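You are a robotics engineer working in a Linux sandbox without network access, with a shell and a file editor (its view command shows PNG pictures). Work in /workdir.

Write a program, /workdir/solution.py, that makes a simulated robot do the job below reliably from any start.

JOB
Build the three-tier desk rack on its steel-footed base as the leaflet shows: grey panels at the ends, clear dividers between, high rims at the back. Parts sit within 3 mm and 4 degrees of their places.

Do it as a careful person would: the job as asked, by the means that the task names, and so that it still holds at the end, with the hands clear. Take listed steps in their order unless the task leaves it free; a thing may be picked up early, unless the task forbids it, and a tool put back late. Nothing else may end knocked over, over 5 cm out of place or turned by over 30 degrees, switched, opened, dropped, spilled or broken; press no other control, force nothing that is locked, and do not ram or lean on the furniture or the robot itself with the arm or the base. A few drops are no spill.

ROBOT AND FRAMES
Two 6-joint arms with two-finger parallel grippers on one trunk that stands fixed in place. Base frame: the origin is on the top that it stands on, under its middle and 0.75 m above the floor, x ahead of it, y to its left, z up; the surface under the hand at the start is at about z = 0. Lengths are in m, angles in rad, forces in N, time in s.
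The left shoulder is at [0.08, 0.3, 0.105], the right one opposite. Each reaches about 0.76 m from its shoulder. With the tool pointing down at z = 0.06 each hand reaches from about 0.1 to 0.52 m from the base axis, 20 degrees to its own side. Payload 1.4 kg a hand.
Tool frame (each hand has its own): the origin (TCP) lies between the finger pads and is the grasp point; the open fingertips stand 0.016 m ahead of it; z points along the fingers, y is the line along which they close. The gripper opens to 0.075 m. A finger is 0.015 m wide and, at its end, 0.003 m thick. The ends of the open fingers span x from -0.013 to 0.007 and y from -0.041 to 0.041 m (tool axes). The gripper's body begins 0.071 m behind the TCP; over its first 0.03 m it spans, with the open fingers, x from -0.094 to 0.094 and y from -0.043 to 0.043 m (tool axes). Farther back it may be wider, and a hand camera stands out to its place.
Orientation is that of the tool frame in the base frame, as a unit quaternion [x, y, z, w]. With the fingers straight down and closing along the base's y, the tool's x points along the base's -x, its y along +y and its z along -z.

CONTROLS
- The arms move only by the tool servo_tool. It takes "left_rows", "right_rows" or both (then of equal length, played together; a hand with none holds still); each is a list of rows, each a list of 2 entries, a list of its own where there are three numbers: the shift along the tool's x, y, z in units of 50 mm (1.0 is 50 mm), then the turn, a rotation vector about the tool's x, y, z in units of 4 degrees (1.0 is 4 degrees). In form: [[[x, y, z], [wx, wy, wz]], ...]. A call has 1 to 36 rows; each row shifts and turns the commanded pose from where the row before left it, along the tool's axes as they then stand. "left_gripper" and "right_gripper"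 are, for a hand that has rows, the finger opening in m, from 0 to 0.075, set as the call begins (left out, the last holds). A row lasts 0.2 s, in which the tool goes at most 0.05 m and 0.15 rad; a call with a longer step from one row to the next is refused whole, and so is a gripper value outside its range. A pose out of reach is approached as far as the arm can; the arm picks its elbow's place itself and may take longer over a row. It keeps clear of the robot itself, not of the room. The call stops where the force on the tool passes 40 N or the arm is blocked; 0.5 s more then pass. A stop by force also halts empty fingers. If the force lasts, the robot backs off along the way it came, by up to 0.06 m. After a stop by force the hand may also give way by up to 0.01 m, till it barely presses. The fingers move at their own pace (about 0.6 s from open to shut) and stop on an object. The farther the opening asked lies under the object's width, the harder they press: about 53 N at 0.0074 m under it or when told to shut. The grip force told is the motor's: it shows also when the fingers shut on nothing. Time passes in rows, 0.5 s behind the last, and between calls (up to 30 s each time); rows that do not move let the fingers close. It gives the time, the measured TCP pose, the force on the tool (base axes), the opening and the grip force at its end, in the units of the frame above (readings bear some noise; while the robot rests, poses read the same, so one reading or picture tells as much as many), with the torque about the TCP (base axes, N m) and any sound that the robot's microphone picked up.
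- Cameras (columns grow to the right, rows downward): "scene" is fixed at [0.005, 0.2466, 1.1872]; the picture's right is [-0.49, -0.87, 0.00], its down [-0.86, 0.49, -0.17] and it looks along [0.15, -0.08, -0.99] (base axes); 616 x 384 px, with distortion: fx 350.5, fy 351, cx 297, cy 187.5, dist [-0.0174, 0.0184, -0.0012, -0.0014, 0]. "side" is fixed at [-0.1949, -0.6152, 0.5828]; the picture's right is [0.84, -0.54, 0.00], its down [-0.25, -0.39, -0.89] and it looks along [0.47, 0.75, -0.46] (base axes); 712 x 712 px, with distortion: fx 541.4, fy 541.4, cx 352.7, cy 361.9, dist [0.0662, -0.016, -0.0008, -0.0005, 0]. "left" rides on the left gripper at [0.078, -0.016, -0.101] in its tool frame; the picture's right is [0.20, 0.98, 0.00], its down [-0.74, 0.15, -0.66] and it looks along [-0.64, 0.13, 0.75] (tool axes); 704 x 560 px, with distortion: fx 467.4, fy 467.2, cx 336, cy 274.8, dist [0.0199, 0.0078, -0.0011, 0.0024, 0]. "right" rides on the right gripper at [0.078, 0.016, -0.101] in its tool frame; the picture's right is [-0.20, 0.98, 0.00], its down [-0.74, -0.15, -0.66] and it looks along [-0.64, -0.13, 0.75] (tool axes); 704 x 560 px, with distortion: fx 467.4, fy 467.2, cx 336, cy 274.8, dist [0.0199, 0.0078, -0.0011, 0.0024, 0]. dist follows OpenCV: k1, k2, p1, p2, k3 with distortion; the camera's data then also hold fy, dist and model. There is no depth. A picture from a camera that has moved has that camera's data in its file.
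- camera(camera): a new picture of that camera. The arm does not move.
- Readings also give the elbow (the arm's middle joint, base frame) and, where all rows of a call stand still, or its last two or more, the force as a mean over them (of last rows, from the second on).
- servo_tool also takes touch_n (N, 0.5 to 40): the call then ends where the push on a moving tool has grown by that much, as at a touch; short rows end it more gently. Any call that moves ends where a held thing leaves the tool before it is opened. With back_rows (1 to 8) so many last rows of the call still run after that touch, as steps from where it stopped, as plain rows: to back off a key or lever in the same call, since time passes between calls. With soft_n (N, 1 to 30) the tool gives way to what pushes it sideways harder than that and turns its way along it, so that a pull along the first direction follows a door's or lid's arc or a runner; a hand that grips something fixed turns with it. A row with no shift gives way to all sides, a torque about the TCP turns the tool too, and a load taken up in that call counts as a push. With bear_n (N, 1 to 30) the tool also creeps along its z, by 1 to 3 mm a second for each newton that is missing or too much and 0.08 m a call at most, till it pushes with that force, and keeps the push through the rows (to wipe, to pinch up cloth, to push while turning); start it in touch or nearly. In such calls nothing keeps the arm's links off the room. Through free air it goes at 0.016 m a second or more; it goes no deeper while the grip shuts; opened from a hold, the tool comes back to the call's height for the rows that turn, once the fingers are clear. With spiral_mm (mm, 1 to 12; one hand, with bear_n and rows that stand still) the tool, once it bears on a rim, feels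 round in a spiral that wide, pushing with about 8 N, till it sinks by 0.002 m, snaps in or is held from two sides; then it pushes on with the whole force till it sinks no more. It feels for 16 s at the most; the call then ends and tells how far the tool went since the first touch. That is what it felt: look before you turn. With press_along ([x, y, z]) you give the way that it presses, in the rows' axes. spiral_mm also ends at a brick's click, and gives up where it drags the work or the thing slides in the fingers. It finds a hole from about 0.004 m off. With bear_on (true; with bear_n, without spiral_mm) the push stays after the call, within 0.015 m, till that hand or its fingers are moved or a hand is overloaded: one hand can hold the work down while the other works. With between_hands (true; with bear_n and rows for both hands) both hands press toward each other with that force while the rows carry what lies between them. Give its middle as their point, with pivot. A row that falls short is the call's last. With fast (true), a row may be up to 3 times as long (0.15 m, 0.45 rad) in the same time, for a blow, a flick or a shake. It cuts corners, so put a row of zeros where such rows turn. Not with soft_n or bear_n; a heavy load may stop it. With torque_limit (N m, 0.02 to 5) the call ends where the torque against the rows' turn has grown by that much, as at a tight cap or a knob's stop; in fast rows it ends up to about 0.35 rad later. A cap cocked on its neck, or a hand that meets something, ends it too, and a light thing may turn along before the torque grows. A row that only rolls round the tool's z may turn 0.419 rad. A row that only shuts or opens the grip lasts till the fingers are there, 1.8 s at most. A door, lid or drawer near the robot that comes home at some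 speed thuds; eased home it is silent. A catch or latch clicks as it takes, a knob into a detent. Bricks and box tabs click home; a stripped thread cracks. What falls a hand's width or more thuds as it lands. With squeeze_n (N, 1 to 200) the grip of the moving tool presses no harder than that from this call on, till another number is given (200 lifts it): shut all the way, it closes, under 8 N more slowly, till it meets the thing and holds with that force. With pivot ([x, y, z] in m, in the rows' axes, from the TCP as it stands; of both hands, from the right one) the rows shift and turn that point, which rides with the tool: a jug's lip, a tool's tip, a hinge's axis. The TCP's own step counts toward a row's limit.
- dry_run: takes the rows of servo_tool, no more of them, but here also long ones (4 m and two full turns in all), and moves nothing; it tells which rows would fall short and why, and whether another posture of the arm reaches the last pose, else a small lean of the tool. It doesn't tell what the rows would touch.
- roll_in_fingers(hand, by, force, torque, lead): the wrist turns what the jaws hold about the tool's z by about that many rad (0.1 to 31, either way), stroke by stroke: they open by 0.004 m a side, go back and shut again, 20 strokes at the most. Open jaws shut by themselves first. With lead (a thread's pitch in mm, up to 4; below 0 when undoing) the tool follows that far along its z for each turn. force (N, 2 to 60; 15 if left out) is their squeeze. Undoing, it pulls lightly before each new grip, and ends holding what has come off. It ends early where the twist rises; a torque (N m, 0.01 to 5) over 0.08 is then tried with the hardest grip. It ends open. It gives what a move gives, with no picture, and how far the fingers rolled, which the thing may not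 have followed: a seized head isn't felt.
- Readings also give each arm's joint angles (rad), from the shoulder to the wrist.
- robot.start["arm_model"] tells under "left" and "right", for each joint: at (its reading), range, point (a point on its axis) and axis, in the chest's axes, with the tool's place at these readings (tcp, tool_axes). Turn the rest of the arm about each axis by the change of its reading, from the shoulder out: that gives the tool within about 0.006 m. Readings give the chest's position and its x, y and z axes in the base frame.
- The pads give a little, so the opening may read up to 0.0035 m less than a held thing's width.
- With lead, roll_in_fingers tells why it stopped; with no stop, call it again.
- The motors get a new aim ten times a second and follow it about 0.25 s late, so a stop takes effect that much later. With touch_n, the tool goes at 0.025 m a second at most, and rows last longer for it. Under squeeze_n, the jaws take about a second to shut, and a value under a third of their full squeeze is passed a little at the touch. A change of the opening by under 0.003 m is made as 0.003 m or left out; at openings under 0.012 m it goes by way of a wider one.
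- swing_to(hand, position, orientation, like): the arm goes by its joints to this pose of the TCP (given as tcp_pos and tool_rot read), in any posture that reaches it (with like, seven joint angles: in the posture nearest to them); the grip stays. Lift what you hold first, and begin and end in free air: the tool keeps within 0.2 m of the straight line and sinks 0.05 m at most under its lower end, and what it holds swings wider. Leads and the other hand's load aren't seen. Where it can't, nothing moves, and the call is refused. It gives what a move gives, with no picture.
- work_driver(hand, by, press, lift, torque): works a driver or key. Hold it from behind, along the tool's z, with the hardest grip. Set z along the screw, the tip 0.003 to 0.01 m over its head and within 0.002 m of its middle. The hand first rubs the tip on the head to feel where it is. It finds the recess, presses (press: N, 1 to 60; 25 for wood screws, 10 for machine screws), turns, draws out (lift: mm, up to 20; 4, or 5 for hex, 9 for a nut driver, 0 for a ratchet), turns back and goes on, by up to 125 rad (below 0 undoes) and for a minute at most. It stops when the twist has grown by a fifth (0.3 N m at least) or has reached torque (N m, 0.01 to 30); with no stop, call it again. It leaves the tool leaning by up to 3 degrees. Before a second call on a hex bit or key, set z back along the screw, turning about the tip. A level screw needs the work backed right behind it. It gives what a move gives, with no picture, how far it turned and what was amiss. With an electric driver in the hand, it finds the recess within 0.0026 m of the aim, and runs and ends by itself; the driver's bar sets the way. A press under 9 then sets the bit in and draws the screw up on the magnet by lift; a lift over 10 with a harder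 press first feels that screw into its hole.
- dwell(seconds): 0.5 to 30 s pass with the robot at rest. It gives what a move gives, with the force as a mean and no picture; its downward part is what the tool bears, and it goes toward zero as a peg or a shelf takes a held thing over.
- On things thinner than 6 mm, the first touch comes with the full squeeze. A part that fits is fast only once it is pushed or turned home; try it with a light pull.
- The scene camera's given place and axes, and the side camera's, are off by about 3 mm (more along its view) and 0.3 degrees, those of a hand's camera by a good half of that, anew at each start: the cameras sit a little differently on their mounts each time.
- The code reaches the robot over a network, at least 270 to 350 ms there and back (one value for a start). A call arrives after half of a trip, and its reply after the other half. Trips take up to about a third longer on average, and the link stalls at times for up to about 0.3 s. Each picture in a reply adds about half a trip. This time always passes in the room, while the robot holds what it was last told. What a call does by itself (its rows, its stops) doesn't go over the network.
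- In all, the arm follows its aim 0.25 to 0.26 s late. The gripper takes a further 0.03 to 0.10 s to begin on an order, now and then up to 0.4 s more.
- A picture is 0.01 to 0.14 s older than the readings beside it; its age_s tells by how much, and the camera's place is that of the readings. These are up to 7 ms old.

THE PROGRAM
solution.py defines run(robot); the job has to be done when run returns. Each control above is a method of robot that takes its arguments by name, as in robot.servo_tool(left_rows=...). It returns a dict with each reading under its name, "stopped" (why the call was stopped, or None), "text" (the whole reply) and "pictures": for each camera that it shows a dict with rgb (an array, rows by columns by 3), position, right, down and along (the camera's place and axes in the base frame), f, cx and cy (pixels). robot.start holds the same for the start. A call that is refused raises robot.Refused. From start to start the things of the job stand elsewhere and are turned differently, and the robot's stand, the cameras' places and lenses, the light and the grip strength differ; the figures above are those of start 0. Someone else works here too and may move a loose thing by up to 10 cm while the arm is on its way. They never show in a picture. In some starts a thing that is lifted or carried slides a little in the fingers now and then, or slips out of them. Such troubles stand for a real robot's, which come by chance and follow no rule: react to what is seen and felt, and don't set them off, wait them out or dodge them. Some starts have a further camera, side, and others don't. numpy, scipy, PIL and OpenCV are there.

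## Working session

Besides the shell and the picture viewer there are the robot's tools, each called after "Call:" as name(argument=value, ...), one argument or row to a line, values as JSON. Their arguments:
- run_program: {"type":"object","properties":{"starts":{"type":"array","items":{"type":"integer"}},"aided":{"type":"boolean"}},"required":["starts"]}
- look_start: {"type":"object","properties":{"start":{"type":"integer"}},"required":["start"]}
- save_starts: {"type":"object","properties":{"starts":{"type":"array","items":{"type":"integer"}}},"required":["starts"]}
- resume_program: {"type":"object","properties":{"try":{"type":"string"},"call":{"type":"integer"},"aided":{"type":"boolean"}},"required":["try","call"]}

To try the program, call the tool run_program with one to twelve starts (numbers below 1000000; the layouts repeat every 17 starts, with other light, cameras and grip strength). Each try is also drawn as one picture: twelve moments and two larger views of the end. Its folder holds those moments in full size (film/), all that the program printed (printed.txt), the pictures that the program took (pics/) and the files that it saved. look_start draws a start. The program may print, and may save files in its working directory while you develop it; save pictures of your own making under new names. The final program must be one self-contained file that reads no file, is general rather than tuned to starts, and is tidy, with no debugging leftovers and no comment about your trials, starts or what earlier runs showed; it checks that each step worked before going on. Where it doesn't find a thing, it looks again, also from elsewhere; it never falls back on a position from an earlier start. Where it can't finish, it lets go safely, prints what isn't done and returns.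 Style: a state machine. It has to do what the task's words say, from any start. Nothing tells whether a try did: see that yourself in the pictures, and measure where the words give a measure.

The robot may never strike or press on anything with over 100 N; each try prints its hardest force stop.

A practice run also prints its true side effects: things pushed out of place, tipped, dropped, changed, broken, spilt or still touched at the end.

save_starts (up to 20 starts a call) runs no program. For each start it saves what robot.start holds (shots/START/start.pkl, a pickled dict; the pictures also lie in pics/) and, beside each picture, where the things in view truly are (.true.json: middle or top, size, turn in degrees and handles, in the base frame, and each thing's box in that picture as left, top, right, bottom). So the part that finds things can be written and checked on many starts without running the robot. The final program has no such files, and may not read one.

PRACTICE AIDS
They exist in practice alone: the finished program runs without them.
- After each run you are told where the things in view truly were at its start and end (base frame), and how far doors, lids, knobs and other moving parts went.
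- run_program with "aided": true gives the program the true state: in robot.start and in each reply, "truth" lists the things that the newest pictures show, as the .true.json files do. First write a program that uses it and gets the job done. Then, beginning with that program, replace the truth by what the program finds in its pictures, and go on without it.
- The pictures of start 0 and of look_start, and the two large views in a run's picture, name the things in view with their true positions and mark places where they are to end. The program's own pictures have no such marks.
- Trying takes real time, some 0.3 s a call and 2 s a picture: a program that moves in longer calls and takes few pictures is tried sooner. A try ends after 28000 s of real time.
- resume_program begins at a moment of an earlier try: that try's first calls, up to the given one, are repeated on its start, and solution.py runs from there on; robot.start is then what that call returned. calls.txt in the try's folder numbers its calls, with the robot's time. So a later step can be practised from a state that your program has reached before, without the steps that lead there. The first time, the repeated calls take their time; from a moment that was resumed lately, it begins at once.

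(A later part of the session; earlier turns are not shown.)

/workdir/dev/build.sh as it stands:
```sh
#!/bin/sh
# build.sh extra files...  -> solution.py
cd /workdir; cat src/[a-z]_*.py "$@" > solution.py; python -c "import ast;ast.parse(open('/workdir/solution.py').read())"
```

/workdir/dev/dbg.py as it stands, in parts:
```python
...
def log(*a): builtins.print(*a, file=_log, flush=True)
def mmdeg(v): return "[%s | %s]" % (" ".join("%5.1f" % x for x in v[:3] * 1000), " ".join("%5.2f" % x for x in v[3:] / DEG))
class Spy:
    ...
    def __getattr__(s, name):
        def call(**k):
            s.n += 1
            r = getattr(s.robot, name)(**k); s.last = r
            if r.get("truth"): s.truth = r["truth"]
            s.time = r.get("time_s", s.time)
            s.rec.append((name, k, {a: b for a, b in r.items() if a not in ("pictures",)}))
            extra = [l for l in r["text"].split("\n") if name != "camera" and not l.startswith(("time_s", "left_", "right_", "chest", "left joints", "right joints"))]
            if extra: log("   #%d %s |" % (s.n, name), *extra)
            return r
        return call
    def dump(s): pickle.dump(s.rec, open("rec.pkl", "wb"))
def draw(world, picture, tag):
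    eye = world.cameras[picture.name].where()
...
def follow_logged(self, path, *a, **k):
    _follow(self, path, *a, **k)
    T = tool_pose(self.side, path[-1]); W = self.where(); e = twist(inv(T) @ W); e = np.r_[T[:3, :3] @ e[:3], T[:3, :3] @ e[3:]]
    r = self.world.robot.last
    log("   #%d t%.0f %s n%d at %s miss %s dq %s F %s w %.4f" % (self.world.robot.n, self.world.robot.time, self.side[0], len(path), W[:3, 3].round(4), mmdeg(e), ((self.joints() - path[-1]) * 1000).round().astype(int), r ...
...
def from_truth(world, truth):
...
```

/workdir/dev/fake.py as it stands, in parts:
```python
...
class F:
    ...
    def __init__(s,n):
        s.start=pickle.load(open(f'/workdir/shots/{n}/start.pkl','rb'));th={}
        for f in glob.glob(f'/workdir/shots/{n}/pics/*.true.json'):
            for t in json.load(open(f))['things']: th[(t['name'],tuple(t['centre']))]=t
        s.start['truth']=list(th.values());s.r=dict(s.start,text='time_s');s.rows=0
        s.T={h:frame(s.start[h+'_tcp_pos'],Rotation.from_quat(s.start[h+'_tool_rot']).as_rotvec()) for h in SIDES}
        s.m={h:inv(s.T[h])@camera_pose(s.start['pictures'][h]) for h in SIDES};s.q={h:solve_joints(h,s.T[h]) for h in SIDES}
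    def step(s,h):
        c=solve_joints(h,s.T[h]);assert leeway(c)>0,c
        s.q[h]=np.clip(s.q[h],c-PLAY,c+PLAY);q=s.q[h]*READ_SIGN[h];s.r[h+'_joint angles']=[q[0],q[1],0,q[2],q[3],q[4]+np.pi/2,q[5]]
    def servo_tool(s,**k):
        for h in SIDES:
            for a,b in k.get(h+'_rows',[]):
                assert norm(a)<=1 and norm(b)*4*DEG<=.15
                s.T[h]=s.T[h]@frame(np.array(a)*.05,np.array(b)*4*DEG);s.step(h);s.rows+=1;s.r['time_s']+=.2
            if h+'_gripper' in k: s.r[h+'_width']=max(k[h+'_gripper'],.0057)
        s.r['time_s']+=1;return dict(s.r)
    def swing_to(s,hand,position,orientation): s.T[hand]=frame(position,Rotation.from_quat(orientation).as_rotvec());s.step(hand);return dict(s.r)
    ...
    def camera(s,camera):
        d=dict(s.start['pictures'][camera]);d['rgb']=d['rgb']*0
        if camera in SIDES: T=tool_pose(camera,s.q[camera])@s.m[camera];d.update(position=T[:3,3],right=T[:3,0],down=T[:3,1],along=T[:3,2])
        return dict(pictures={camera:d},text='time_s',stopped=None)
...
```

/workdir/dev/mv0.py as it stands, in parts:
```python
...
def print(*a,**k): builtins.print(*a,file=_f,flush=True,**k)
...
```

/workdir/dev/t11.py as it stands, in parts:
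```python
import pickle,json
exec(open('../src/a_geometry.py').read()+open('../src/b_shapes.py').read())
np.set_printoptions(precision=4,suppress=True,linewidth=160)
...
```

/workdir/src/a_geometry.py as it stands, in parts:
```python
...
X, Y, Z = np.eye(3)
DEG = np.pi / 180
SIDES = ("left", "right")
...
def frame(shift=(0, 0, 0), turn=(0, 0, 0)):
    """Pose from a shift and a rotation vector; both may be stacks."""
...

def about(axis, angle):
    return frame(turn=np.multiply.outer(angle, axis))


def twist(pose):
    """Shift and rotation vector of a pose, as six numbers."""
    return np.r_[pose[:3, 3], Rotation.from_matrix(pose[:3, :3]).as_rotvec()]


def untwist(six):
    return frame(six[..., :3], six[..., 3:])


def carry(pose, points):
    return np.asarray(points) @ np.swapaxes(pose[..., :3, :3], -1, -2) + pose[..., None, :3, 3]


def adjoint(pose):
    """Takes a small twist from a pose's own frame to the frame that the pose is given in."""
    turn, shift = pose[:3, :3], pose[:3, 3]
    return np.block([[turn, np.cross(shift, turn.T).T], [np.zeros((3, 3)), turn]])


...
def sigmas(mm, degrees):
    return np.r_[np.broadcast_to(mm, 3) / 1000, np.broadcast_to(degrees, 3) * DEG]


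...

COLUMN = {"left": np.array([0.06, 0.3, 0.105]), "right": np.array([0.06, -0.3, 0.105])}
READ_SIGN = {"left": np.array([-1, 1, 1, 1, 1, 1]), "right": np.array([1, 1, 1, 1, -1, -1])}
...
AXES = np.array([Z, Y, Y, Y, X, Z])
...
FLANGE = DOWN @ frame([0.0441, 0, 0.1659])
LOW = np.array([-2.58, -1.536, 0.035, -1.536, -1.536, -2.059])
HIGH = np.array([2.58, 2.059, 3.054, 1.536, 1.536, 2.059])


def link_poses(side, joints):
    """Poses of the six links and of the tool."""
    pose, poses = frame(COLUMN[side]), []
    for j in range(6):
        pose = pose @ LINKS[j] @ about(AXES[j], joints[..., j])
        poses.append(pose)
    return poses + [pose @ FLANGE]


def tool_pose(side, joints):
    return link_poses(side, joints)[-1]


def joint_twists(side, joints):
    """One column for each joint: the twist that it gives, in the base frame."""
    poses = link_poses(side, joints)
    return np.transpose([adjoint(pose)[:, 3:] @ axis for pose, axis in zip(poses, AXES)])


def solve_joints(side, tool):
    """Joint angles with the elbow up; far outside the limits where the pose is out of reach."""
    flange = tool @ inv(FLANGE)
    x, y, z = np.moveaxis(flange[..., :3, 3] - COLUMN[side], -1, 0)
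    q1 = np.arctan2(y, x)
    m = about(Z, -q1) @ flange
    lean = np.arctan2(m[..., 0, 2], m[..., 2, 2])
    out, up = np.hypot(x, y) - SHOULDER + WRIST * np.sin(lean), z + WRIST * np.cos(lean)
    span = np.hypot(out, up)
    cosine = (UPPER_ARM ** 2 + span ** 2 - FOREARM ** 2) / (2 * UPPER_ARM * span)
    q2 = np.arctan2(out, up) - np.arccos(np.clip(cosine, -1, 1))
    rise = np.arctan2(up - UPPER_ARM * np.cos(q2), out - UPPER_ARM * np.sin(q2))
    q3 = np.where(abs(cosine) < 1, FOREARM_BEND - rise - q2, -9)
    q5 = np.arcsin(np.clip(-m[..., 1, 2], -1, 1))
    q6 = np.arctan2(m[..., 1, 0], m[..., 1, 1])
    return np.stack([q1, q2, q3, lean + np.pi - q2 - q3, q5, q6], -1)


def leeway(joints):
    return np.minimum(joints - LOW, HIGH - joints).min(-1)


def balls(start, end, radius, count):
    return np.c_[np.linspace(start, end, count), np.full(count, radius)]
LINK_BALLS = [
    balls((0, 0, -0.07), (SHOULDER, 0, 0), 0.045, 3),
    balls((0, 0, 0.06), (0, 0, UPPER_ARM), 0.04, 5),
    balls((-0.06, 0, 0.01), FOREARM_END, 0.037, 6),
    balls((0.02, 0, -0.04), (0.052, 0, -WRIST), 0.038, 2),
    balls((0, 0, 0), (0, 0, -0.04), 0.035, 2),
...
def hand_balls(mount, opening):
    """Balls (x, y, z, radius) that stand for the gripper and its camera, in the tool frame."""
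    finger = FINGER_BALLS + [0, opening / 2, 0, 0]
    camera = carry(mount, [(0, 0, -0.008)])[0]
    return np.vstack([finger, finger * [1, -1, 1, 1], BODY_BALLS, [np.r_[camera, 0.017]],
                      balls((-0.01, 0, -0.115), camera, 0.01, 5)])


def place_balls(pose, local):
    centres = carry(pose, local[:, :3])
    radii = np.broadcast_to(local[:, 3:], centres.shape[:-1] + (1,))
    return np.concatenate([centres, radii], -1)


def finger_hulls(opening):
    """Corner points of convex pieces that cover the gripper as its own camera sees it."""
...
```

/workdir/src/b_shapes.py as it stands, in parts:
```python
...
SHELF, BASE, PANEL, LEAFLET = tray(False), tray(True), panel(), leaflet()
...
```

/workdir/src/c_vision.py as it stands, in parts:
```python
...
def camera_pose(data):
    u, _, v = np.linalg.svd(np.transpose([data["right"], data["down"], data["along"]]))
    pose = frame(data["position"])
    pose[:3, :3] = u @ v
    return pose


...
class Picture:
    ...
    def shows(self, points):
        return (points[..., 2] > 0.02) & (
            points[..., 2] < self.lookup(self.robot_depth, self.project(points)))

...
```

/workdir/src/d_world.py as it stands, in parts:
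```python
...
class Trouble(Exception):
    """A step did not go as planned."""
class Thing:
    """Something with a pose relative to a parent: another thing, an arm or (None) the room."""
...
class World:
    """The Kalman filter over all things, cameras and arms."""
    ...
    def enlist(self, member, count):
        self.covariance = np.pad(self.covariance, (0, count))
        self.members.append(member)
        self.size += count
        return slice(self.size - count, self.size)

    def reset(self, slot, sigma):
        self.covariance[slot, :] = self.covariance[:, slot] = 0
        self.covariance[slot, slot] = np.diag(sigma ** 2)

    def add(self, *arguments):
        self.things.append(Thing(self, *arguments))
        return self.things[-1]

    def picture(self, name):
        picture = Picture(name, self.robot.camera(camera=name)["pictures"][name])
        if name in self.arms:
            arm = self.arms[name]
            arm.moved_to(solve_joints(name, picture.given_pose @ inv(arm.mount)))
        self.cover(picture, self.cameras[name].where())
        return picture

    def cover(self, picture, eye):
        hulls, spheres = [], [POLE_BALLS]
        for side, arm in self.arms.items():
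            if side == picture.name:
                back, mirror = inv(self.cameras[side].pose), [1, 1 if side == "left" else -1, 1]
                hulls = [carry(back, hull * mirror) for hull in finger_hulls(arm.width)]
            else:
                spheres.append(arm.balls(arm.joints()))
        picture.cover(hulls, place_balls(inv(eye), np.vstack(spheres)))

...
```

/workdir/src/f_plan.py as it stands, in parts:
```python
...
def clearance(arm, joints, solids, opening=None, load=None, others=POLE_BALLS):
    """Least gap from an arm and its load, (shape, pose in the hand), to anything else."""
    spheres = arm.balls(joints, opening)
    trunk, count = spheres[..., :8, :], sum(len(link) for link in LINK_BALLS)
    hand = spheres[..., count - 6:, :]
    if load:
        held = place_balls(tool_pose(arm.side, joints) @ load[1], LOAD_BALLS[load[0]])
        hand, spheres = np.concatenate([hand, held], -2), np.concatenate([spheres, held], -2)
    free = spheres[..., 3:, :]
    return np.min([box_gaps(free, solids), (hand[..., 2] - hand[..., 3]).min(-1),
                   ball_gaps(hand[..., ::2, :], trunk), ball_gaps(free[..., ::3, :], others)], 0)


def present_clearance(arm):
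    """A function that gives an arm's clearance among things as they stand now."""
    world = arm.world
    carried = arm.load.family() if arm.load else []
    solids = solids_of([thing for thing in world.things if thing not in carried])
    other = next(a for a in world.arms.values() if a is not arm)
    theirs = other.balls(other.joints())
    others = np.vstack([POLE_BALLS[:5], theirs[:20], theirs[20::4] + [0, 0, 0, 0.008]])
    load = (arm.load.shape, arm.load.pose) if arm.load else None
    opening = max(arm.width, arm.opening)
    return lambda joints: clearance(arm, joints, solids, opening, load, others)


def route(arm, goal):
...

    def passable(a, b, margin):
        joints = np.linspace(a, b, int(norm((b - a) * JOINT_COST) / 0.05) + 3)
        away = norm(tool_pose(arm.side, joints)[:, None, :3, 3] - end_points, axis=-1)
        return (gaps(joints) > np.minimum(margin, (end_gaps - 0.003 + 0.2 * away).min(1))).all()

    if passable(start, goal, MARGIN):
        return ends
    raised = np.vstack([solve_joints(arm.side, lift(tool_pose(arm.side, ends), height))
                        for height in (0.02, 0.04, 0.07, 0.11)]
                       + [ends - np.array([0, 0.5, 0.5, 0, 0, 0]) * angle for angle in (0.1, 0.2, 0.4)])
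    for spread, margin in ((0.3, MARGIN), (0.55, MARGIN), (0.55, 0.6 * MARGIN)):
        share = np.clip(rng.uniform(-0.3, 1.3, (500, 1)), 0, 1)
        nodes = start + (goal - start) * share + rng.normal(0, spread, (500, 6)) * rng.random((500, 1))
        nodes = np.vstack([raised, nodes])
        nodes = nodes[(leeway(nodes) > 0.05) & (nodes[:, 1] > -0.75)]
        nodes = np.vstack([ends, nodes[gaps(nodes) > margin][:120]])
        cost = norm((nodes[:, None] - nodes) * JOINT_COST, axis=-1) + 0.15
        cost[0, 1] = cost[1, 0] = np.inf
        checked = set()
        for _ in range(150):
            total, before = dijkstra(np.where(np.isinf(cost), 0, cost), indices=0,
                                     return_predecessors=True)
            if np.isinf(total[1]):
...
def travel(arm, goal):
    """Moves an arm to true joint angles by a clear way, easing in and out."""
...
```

View /workdir/view/all_scene.png

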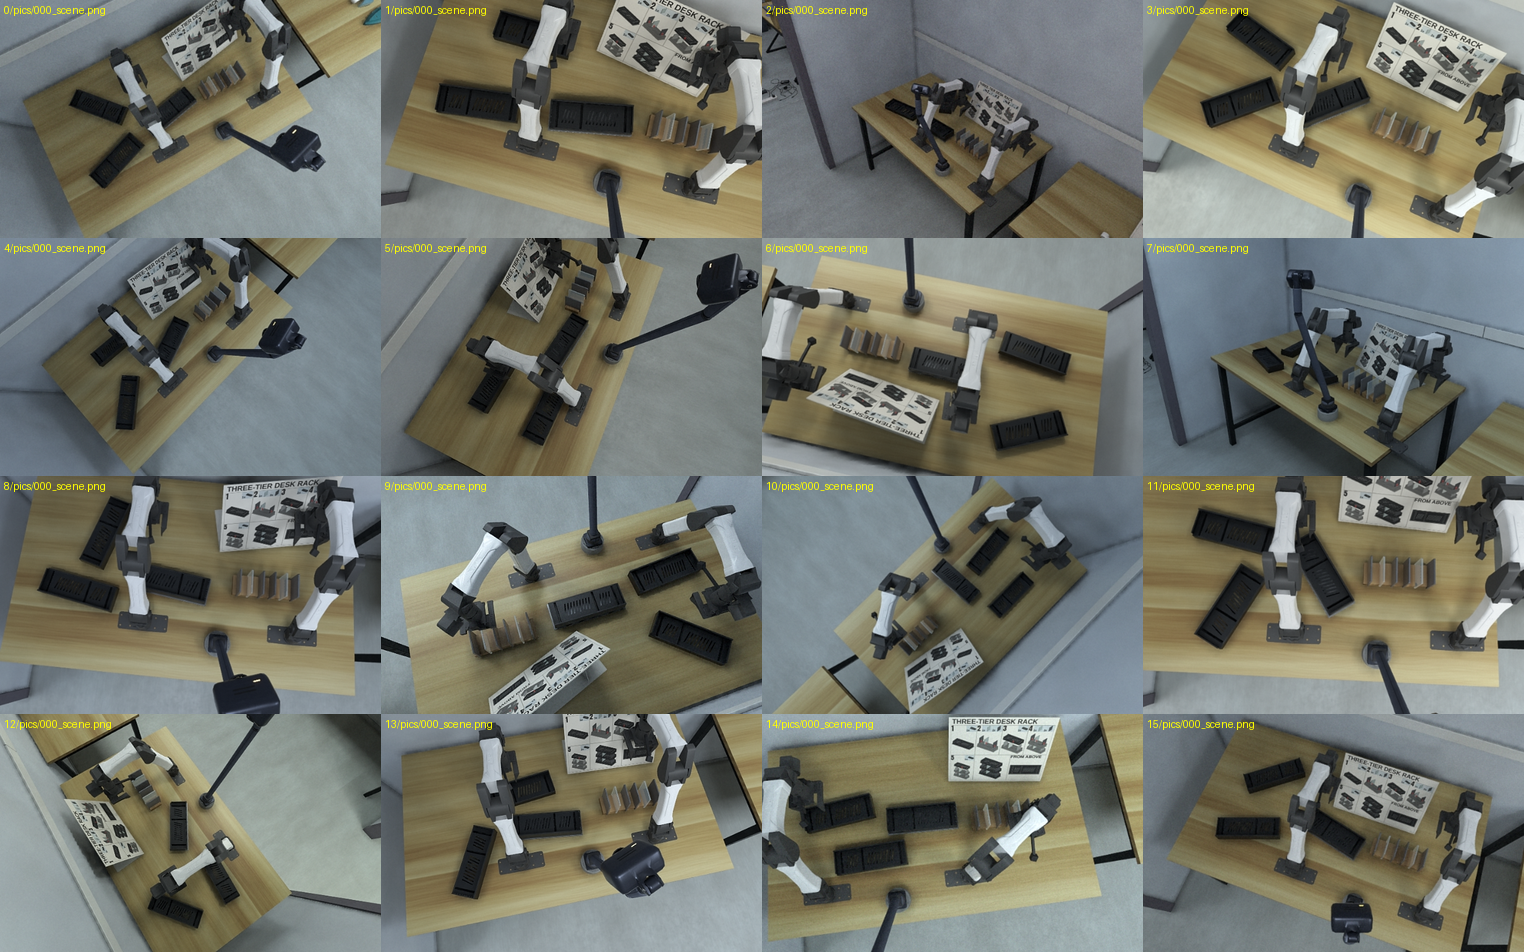

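```bash
cd /workdir && cp -r src dev/src_v1 && python - <<'E'
import re
p='src/a_geometry.py'; s=open(p).read()
s=s.replace('''COLUMN = {"left": np.array([0.06, 0.3, 0.105]), "right": np.array([0.06, -0.3, 0.105])}''','''ROOTS = {"left": frame([0.06, 0.3, 0.105]), "right": frame([0.06, -0.3, 0.105])}''')
s=s.replace('''def link_poses(side, joints):
    """Poses of the six links and of the tool."""
    pose, poses = frame(COLUMN[side]), []''','''def link_poses(root, joints):
    """Poses of the six links and of the tool."""
    pose, poses = root, []''')
s=s.replace('''def tool_pose(side, joints):
    return link_poses(side, joints)[-1]''','''def tool_pose(root, joints):
    return link_poses(root, joints)[-1]''')
s=s.replace('def joint_twists(side, joints)','def joint_twists(root, joints)').replace('    poses = link_poses(side, joints)\n','    poses = link_poses(root, joints)\n')
s=s.replace('def solve_joints(side, tool)','def solve_joints(root, tool)').replace('''    flange = tool @ inv(FLANGE)
    x, y, z = np.moveaxis(flange[..., :3, 3] - COLUMN[side], -1, 0)''','''    flange = inv(root) @ tool @ inv(FLANGE)
    x, y, z = np.moveaxis(flange[..., :3, 3], -1, 0)''')
s=s.replace('''def about(axis, angle):
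    return frame(turn=np.multiply.outer(angle, axis))''','''def about(axis, angle):
    """A turn, or a stack of turns, about X, Y or Z."""
    i, j = (axis.argmax() + np.array([1, 2])) % 3
    pose = np.tile(np.eye(4), np.shape(angle) + (1, 1))
    pose[..., i, i] = pose[..., j, j] = np.cos(angle)
    pose[..., j, i] = np.sin(angle)
    pose[..., i, j] = -pose[..., j, i]
    return pose''')
s=s.replace('''def leeway(joints):
    return np.minimum(joints - LOW, HIGH - joints).min(-1)


''','')
s=s.replace('''HIGH = np.array([2.58, 2.059, 3.054, 1.536, 1.536, 2.059])
''','''HIGH = np.array([2.58, 2.059, 3.054, 1.536, 1.536, 2.059])
USEFUL_LOW = np.array([-2.58, -0.9, 0.5, -1.536, -1.536, -2.059])
''')
open(p,'w').write(s)
E
cat > src/e_arm.py <<'E'


# ---------------------------------------------------------------- moving one arm

PLAY = np.array([0.007, 0.013, 0.0155, 0.0135, 0.011, 0.0105])
BACKLASH = np.array([0.4, 0, 0, 0, 0.1, 0]) * DEG
STIFFNESS = np.array([80, 80, 80, 20, 10, 10])
LINK_MASSES = [(1, 1.2, (0, 0, 0.13)), (2, 1.0, (-0.04, 0, 0.12)), (3, 0.45, (0.02, 0, -0.04)),
               (4, 0.4, (0, 0, -0.02)), (6, 0.6, (-0.035, 0, -0.085))]
WEIGHTS = {PANEL: (0.06, (0, 0, 0)), SHELF: (0.2, (0, 0.005, 0.02)), BASE: (0.65, (0, 0, 0))}
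OFFSET_SIGMA = np.array([2, 2, 3, 3, 3, 3]) * DEG
SAG_SIGMA = np.array([0.01, 0.1, 0.2, 1, 1, 1]) * DEG
SLACK_SIGMA = np.array([0.25, 0.2, 0.2, 0.3, 0.3, 0.3]) * DEG
TYPICAL_JOINTS = np.array([(pan, *rest, 0, 0) for pan in (-0.7, 0.7)
                           for rest in ((0.1, 2, 1.1), (0.9, 1.2, 1))])


def weight_torques(root, joints, masses):
    poses, torque = link_poses(root, joints), np.zeros(6)
    for link, mass, centre in masses:
        point = carry(poses[link], [centre])[0]
        for j in range(min(link + 1, 6)):
            moment = np.cross(point - poses[j][:3, 3], -9.8 * mass * Z)
            torque[j] += moment @ poses[j][:3, :3] @ AXES[j]
    return torque


class Arm:
    """One arm. Its true joint angles are the read ones plus an offset, a sag under weight, a
    backlash and a slack that changes as it moves; the read ones trail the aim by some play."""

    def __init__(self, world, side):
        self.world, self.side, self.nominal, start = world, side, ROOTS[side], world.robot.start
        self.root = Thing(world, "root", None, self.nominal, sigmas(6, 1))
        self.slot, self.errors = world.enlist(self, 18), np.zeros(18)
        world.reset(self.slot, np.r_[OFFSET_SIGMA, SAG_SIGMA, SLACK_SIGMA])
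        self.play, self.load = PLAY.copy(), None
        self.bias, self.way, self.lag = np.zeros((3, 6))
        for self.read in TYPICAL_JOINTS:
            world.narrow((adjoint(frame(-self.where()[:3, 3])) @ self.sensitivity())[:3], 0.025)
        tool = frame(start[f"{side}_tcp_pos"],
                     Rotation.from_quat(start[f"{side}_tool_rot"]).as_rotvec())
        self.mount = inv(tool) @ camera_pose(start["pictures"][side])
        self.read = solve_joints(self.nominal, tool)
        self.width = self.opening = start[f"{side}_width"]
        self.aim, self.adrift = self.read.copy(), True

    @property
    def other(self):
        return next(arm for arm in self.world.arms.values() if arm is not self)

    def payload(self):
        if self.load is None:
            return []
        mass, centre = WEIGHTS[self.load.shape]
        return [(6, mass, carry(self.load.pose, [centre])[0])]

    def error_terms(self, joints):
        sag = np.diag(weight_torques(self.nominal, joints, LINK_MASSES + self.payload()))
        return np.c_[np.eye(6), sag, np.eye(6)]

    def joints(self):
        return self.read + self.lag + self.error_terms(self.read) @ self.errors

    def tool(self, joints):
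        return tool_pose(self.root.pose, joints)

    def solve(self, tool):
        return solve_joints(self.root.pose, tool)

    def leeway(self, joints):
        """How far true joint angles are from the nearest limit."""
        read = joints - (self.joints() - self.read)
        return np.minimum(read - USEFUL_LOW, HIGH - read).min(-1)

    def where(self):
        return self.tool(self.joints())

    def sensitivity(self):
        rates = self.root.sensitivity()
        rates[:, self.slot] = (joint_twists(self.root.pose, self.joints())
                               @ self.error_terms(self.read))
        return rates

    def nudge(self, change):
        self.errors += change

    def balls(self, joints, opening=None):
        hand = hand_balls(self.mount, self.width if opening is None else opening)
        return np.concatenate([place_balls(pose, local) for pose, local in
                               zip(link_poses(self.root.pose, joints), LINK_BALLS + [hand])], -2)

    def moved_to(self, read):
        """Takes a new reading; the farther the arm went, the less is known of its slack."""
        step = abs(read - self.read)
        kept = np.exp(-np.minimum(step, 0.02) * 10 - norm(step) * 2)
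        slack, covariance = slice(self.slot.start + 12, self.slot.stop), self.world.covariance
        covariance[slack, :] *= kept[:, None]
        covariance[:, slack] *= kept
        covariance[slack, slack] += np.diag((1 - kept ** 2) * SLACK_SIGMA ** 2)
        self.errors[12:] *= kept
        self.lag = np.clip(self.lag - (read - self.read), -BACKLASH, BACKLASH)
        self.read = read

    def take(self, reply, passed=()):
        angles = np.array(reply[f"{self.side}_joint angles"])[[0, 1, 3, 4, 5, 6]]
        self.width = reply[f"{self.side}_width"]
        stopped = reply["stopped"] or "out of reach" in reply["text"]
        for read in () if stopped else passed:
            self.moved_to(read)
        self.moved_to((angles - [0, 0, 0, 0, np.pi / 2, 0]) * READ_SIGN[self.side])
        if stopped:
            self.aim, self.adrift = self.read.copy(), True
            raise Trouble(f"the {self.side} arm stopped: {reply['stopped'] or 'out of reach'}")

    def send(self, aims, rest=1, passed=()):
        """Plays joint aims as rows of the tool, and some still rows after them."""
        rows, last = [], tool_pose(self.nominal, self.aim)
        for aim in aims:
            aim = np.clip(aim, LOW + 0.012, HIGH - 0.012)
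            step = twist(inv(last) @ tool_pose(self.nominal, aim))
            count = int(max(norm(step[:3]) / 0.045, norm(step[3:]) / 0.14)) + 1
            for pose in tool_pose(self.nominal, np.linspace(self.aim, aim, count + 1)[1:]):
                step, last = twist(inv(last) @ pose), pose
                rows.append([(step[:3] / 0.05).tolist(), (step[3:] / (4 * DEG)).tolist()])
            self.aim = aim
        rows += [[[0, 0, 0], [0, 0, 0]]] * rest
        for i in range(0, len(rows), 36):
            reply = self.world.robot.servo_tool(**{f"{self.side}_rows": rows[i:i + 36],
                                                   f"{self.side}_gripper": self.opening})
            self.take(reply, passed if i + 36 >= len(rows) else ())

    def anchor(self):
        """Makes the robot's commanded pose known again."""
        pose = tool_pose(self.nominal, self.aim)
        self.adrift, self.way, self.bias = False, np.zeros(6), np.zeros(6)
        try:
            self.take(self.world.robot.swing_to(
                hand=self.side, position=pose[:3, 3].tolist(),
                orientation=Rotation.from_matrix(pose[:3, :3]).as_quat().tolist()))
        except self.world.robot.Refused:
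            self.adrift = True

    def follow(self, path, rest=1, learn=True):
        """Moves through true joint angles, taking up the play wherever a joint turns back."""
        aims, reads, last, way, lag = [], [], self.read + self.lag, self.way, self.lag
        for joints in path:
            link = joints - self.error_terms(joints) @ self.errors
            moves = abs(link - last) > 0.0012
            self.way = np.where(moves, np.sign(link - last), self.way)
            last, lag = np.where(moves, link, last), np.where(moves, -self.way * BACKLASH, lag)
            droop = weight_torques(self.nominal, joints, self.payload()) / STIFFNESS
            reads.append(link - lag)
            aims.append(link - lag - droop + self.bias + self.way * self.play)
        small = norm(reads[-1] - self.read) < 0.1
        self.send(aims, rest, () if small else reads[:-3])
        if learn:
            miss = np.clip(reads[-1] - self.read, -0.03, 0.03) * (0.9 if small else 0.5)
            share = 0.5 * (small & (way * self.way < 0))
            self.play = np.clip(self.play + share * miss * self.way, 0.004, 0.025)
            self.bias = np.clip(self.bias + (1 - share) * miss, -0.06, 0.06)

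    def line(self, goal, step=0.01):
        """Joint angles along the straight way from where the tool is to a pose."""
        start = self.where()
        change = twist(inv(start) @ goal)
        count = int(max(norm(change[:3]), 0.25 * norm(change[3:])) / step) + 1
        path = self.solve(start @ untwist(np.outer(np.arange(1, count + 1) / count, change)))
        if self.leeway(path).min() < -0.05:
            raise Trouble(f"the {self.side} arm cannot reach")
        return path

    def settle(self, goal, within=0.001, tries=4, step=0.01):
        """Goes straight to a pose, and corrects till the readings agree."""
        for _ in range(tries):
            self.follow(self.line(goal, step))
            miss = twist(inv(self.where()) @ goal)
            if max(norm(miss[:3]), 0.12 * norm(miss[3:])) < within:
                break

    def set_fingers(self, opening, rows=3):
        self.opening = opening
        self.send([], rows)
E
python - <<'E'
p='/workdir/src/d_world.py'; s=open(p).read()
s=s.replace("solve_joints(name, picture.given_pose @ inv(arm.mount))","solve_joints(arm.nominal, picture.given_pose @ inv(arm.mount))")
s=s.replace('''    def add(self, *arguments):''','''    def narrow(self, rates, sigma):
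        """Takes it as known that some function of the errors is small."""
        spread = self.covariance @ rates.T
        self.covariance -= spread @ inv(rates @ spread + sigma ** 2 * np.eye(len(rates))) @ spread.T

    def add(self, *arguments):''')
open(p,'w').write(s)
p='/workdir/src/f_plan.py'; s=open(p).read()
import re
s=s.replace("tool_pose(arm.side, ","arm.tool(").replace("solve_joints(arm.side, ","arm.solve(").replace("(leeway(","(arm.leeway(")
s=s.replace("    other = next(a for a in world.arms.values() if a is not arm)\n    theirs = other.balls(other.joints())","    theirs = arm.other.balls(arm.other.joints())")
open(p,'w').write(s)
p='/workdir/dev/dbg.py'; s=open(p).read()
s=s.replace("tool_pose(self.side, path[-1])","self.tool(path[-1])")
open(p,'w').write(s)
p='/workdir/dev/fake.py'; s=open(p).read()
s=s.replace("solve_joints(h,","solve_joints(ROOTS[h],").replace("tool_pose(camera,","tool_pose(ROOTS[camera],").replace("assert leeway(c)>0,c","assert np.minimum(c-LOW,HIGH-c).min()>0,c")
open(p,'w').write(s)
E
cd dev && ./build.sh dev/dbg.py && cat > t18.py <<'E'
from fake import *
w=World(Spy(F(0)));L=w.arms['left'];rng=np.random.default_rng(1)
print(np.sqrt(np.diag(w.covariance))[L.slot][:6]/DEG, mmdeg(np.sqrt(np.diag(w.covariance))[L.root.slot]))
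r=adjoint(inv(L.where()))@L.sensitivity();print(mmdeg(np.sqrt(np.diag(r@w.covariance@r.T))))
for width in (.075,0.):
  L.width=width;lens=w.lenses['left'];w.cover(lens,w.cameras['left'].where())
  n=40000;q=np.c_[np.zeros(n),rng.uniform(-.85,.5,n),rng.uniform(.6,2.5,n),rng.uniform(0,1.45,n),rng.uniform(-1,1,n),rng.uniform(-1.95,1.95,n)]
  E=L.tool(q)@L.mount;T=L.tool(q)[:,:3,3];ok=(T[:,2]>.2)&(np.hypot(T[:,0]-.06,T[:,1]-.3)<.34)&(E[:,2,2]<-.3);q=q[ok];E=E[ok]
  R,A=np.meshgrid(np.linspace(.15,.62,12),np.radians(np.arange(-90,90,6)));P=np.stack([.06+R*np.cos(A),.3+R*np.sin(A),0*R+.03],-1).reshape(-1,3)
  vis=lens.shows(carry(inv(E),P)).reshape(len(q),*R.shape);cov=vis.sum(1)
  sc=np.sqrt(cov).mean(1)
  for i in np.argsort(-sc)[:5]: print(width,q[i].round(2),'eye',E[i,:3,3].round(2),'tcp',L.tool(q[i])[:3,3].round(2),cov[i]*6,'az',np.degrees(A[vis[i]].mean()).round())
  sym=np.flatnonzero((abs(q[:,4])<.15)&(abs(q[:,5])<.3))
  for i in sym[np.argsort(-sc[sym])[:3]]: print(' sym',q[i].round(2),'eye',E[i,:3,3].round(2),'tcp',L.tool(q[i])[:3,3].round(2),cov[i]*6)
E
python t18.py
```

```text
[1.6234 1.6926 2.1574 2.4241 2.7116 2.9805] [  5.6   5.6   5.7 |  0.95  0.97  0.96]
[ 10.2  10.3  10.2 |  2.87  2.65  3.57]
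0.075 [ 0.   -0.8   1.67  1.42 -0.22  1.83] eye [0.15 0.17 0.45] tcp [0.22 0.22 0.35] [ 42  42  78 102 102  96  84  78  78  72  66  36] az 7.0
0.075 [ 0.   -0.84  1.76  1.43 -0.19  1.69] eye [0.14 0.17 0.42] tcp [0.21 0.23 0.32] [54 48 90 96 90 84 78 78 72 72 54 42] az 10.0
0.075 [ 0.   -0.81  1.72  1.43 -0.47  1.9 ] eye [0.14 0.17 0.47] tcp [0.2  0.19 0.35] [ 54  84 108 114 114 114 102  60  30  24  30  36] az -19.0
0.075 [ 0.   -0.83  1.75  1.4  -0.46  1.73] eye [0.13 0.17 0.45] tcp [0.2  0.19 0.35] [ 36  42  78  96 108 102  90  84  78  72  36  18] az -13.0
0.075 [ 0.   -0.77  1.78  1.4   0.05 -1.95] eye [0.18 0.42 0.4 ] tcp [0.24 0.35 0.31] [36 42 36 78 84 84 78 78 72 72 72 72] az -25.0
 sym [ 0.   -0.57  1.83  1.36  0.14 -0.24] eye [0.11 0.32 0.28] tcp [0.23 0.33 0.23] [ 0  0  0 36 60 66 72 66 66 66 60 60]
 sym [ 0.   -0.52  1.97  1.1  -0.08  0.19] eye [0.16 0.26 0.25] tcp [0.28 0.28 0.2 ] [ 0  0  0 24 42 48 54 66 66 66 66 48]
 sym [ 0.   -0.31  1.73  1.27  0.02  0.07] eye [0.19 0.28 0.27] tcp [0.3  0.3  0.22] [ 0  0  0  0 48 60 66 66 66 66 60 60]
0.0 [ 0.   -0.8   2.    1.43  0.24  0.87] eye [0.12 0.21 0.26] tcp [0.19 0.31 0.21] [48 60 72 78 84 90 84 78 72 72 60 60] az 43.0
0.0 [ 0.   -0.83  1.89  1.42  0.18  0.87] eye [0.11 0.21 0.29] tcp [0.2  0.3  0.24] [24 42 54 66 66 78 78 78 78 78 84 78] az 42.0
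0.0 [ 0.   -0.84  1.93  1.45 -0.34  1.84] eye [0.17 0.17 0.39] tcp [0.21 0.2  0.28] [78 66 60 84 66 66 66 60 60 60 54 54] az -11.0
0.0 [ 0.   -0.59  1.76  1.39 -0.63  1.85] eye [0.21 0.17 0.45] tcp [0.25 0.17 0.33] [60 60 54 54 48 78 96 84 72 66 66 42] az -36.0
0.0 [ 0.   -0.73  1.56  1.45 -0.2   1.11] eye [0.11 0.17 0.41] tcp [0.21 0.23 0.35] [ 0 54 72 78 78 84 84 90 90 90 60 36] az 23.0
 sym [ 0.   -0.77  2.    1.37 -0.07  0.07] eye [0.07 0.27 0.25] tcp [0.19 0.29 0.21] [ 0 24 54 72 78 84 84 78 72 66 66 60]
 sym [ 0.   -0.49  1.73  1.45  0.03  0.06] eye [0.12 0.28 0.29] tcp [0.23 0.3  0.24] [ 0  0  0 54 66 72 78 78 66 60 60 60]
 sym [ 0.   -0.5   1.8   1.34  0.05 -0.1 ] eye [0.13 0.3  0.28] tcp [0.25 0.31 0.23] [ 0  0  0  0 54 72 72 72 72 66 66 66]
```

```bash
cd /workdir && python - <<'E'
p='/workdir/src/d_world.py'; s=open(p).read()
old=s[s.index("        for side, arm in self.arms.items():\n            if side == picture.name"):s.index("        picture.cover(hulls")]
new='''        for side, arm in self.arms.items():
            spheres.append(arm.balls(arm.joints()))
            if side == picture.name:
                back, mirror = inv(self.cameras[side].pose), [1, 1 if side == "left" else -1, 1]
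                hulls = [carry(back, hull * mirror) for hull in finger_hulls(arm.width)]
                spheres[-1] = spheres[-1][:6]
'''
s=s.replace(old,new);open(p,'w').write(s)
p='/workdir/dev/dbg.py'; s=open(p).read()
s=s.replace('''def dump(s): pickle.dump(s.rec, open("rec.pkl", "wb"))''','''def dump(s):
        if _log: pickle.dump((s.start, s.rec), open("rec.pkl", "wb"))''')
s=s.replace('''s.rec.append((name, k, {a: b for a, b in r.items() if a not in ("pictures",)}))''','''s.rec.append((name, k, {a: b if a != "pictures" else {n: dict(d, rgb=int(d["rgb"].sum())) for n, d in b.items()} for a, b in r.items()}))''')
open(p,'w').write(s)
E
cat > dev/e7.py <<'E'
LOOKOUT = np.array([0, -0.6, 1.65, 1.35, -0.2, 1.7])
MIRROR = {"left": np.ones(6), "right": np.array([-1, 1, 1, 1, -1, -1])}
def lookout(arm, pan): return (LOOKOUT + [pan, 0, 0, 0, 0, 0]) * MIRROR[arm.side]
def run(robot):
    spy = Spy(robot); world = World(spy)
    try:
        for arm in world.arms.values():
            arm.anchor()
            a = np.array([0, -0.25, 1.65, 1.35, 0, 0])
            arm.follow(np.linspace(arm.joints(), a, 10)[1:], 0)
            for pan in (-0.5, 0.4, 1.2) if arm.side == "left" else (-0.6, 0.3):
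                travel(arm, lookout(arm, pan)); world.picture(arm.side)
        for name in world.cameras:
            if name not in SIDES: world.picture(name)
    finally:
        spy.dump(); log("real", time.time() - _t0)
E
cd dev && ./build.sh dev/dbg.py dev/e7.py && cat > t19.py <<'E'
from fake import *
for n in range(17):
    spy=Spy(F(n));w=World(spy)
    try: from_truth(w,spy.truth)
    except Exception as e: print(e); continue
    out=[]
    for arm in w.arms.values():
        a=np.array([0,-.25,1.65,1.35,0,0]);g=present_clearance(arm)
        x=g(np.linspace(arm.joints(),a,10));y=g(np.linspace(a,lookout(arm,-.5),20));z=g(np.linspace(lookout(arm,-.6),lookout(arm,1.2),20))
        out.append(((x*1000).round().astype(int)[:5],round(y.min()*1000),round(z.min()*1000)))
    print(n,out)
E
python t19.py; python fake.py 3 | tail -12
```

```text
0 [(array([80, 84, 87, 91, 94]), 86, 111), (array([15, 37, 53, 71, 91]), 87, 120)]
1 [(array([61, 79, 88, 91, 93]), 87, 98), (array([ 9, 25, 40, 60, 81]), 85, 112)]
2 [(array([101, 106, 105, 104, 102]), 87, 138), (array([102, 102, 101, 100, 100]), 85, 168)]
3 [(array([68, 76, 79, 82, 85]), 86, 98), (array([59, 77, 85, 88, 93]), 87, 168)]
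4 [(array([58, 76, 89, 92, 95]), 87, 102), (array([11, 31, 49, 67, 87]), 86, 112)]
5 [(array([ 54,  72,  90, 101, 102]), 87, 106), (array([33, 50, 51, 55, 61]), 86, 160)]
6 [(array([ 36,  50,  66,  82, 100]), 86, 133), (array([16, 18, 23, 37, 55]), 87, 120)]
7 [(array([ 88,  96, 100, 103, 102]), 87, 121), (array([ 89,  99, 101, 100,  99]), 85, 168)]
8 [(array([ 90,  94,  98, 101, 102]), 86, 121), (array([28, 50, 70, 83, 87]), 87, 112)]
9 [(array([ 80,  94,  97, 101, 102]), 87, 120), (array([41, 33, 25, 37, 44]), 85, 156)]
10 [(array([78, 88, 91, 95, 98]), 86, 112), (array([60, 51, 35, 36, 42]), 86, 126)]
11 [(array([ 45,  62,  79,  94, 102]), 87, 136), (array([56, 74, 85, 88, 93]), 86, 168)]
12 [(array([86, 89, 92, 95, 98]), 87, 108), (array([54, 50, 51, 55, 61]), 86, 160)]
13 [(array([56, 73, 86, 90, 93]), 86, 107), (array([14, 36, 56, 74, 87]), 86, 112)]
14 [(array([ 56,  74,  91,  99, 101]), 86, 104), (array([58, 47, 33, 36, 43]), 88, 168)]
15 [(array([11, 33, 55, 76, 95]), 86, 166), (array([56, 53, 55, 59, 65]), 87, 166)]
16 [(array([ 20,  38,  59,  81, 100]), 86, 155), (array([103, 102, 101, 101, 100]), 86, 168)]
   route left corners 2 gaps [ 86. 167.] goal [-0.5  -0.6   1.65  1.35 -0.2   1.7 ] 0.0s
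   #3 t7 l n9 at [0.2097 0.1318 0.3323] miss [ -0.0  -0.0  -0.0 |  0.00  0.00 -0.00] dq [0 0 0 0 0 0] F [0.2, -0.4, -0.2] w 0.0750
   route left corners 2 gaps [167. 167.] goal [ 0.4  -0.6   1.65  1.35 -0.2   1.7 ] 0.0s
   #5 t11 l n11 at [0.2847 0.3127 0.3323] miss [  0.0  -0.0  -0.0 | -0.00 -0.00  0.00] dq [0 0 0 0 0 0] F [0.2, -0.4, -0.2] w 0.0750
   route left corners 2 gaps [167. 167.] goal [ 1.2  -0.6   1.65  1.35 -0.2   1.7 ] 0.0s
   #7 t14 l n10 at [0.2075 0.4701 0.3323] miss [ -0.0   0.0  -0.0 | -0.00 -0.00  0.00] dq [0 0 0 0 0 0] F [0.2, -0.4, -0.2] w 0.0750
   #10 t17 r n9 at [ 0.2968 -0.3     0.2226] miss [  0.0   0.0  -0.0 | -0.00 -0.00 -0.00] dq [0 0 0 0 0 0] F [0.1, 0.0, 0.2] w 0.0750
   route right corners 2 gaps [ 87. 169.] goal [ 0.6  -0.6   1.65  1.35  0.2  -1.7 ] 0.0s
   #11 t21 r n9 at [ 0.1921 -0.1177  0.3323] miss [  0.0  -0.0  -0.0 |  0.00 -0.00  0.00] dq [0 0 0 0 0 0] F [0.1, 0.0, 0.2] w 0.0750
   route right corners 2 gaps [169. 169.] goal [-0.3  -0.6   1.65  1.35  0.2  -1.7 ] 0.0s
   #13 t25 r n11 at [ 0.2849 -0.2902  0.3323] miss [  0.0   0.0  -0.0 |  0.00 -0.00  0.00] dq [0 0 0 0 0 0] F [0.1, 0.0, 0.2] w 0.0750
real 0.6005797386169434
```

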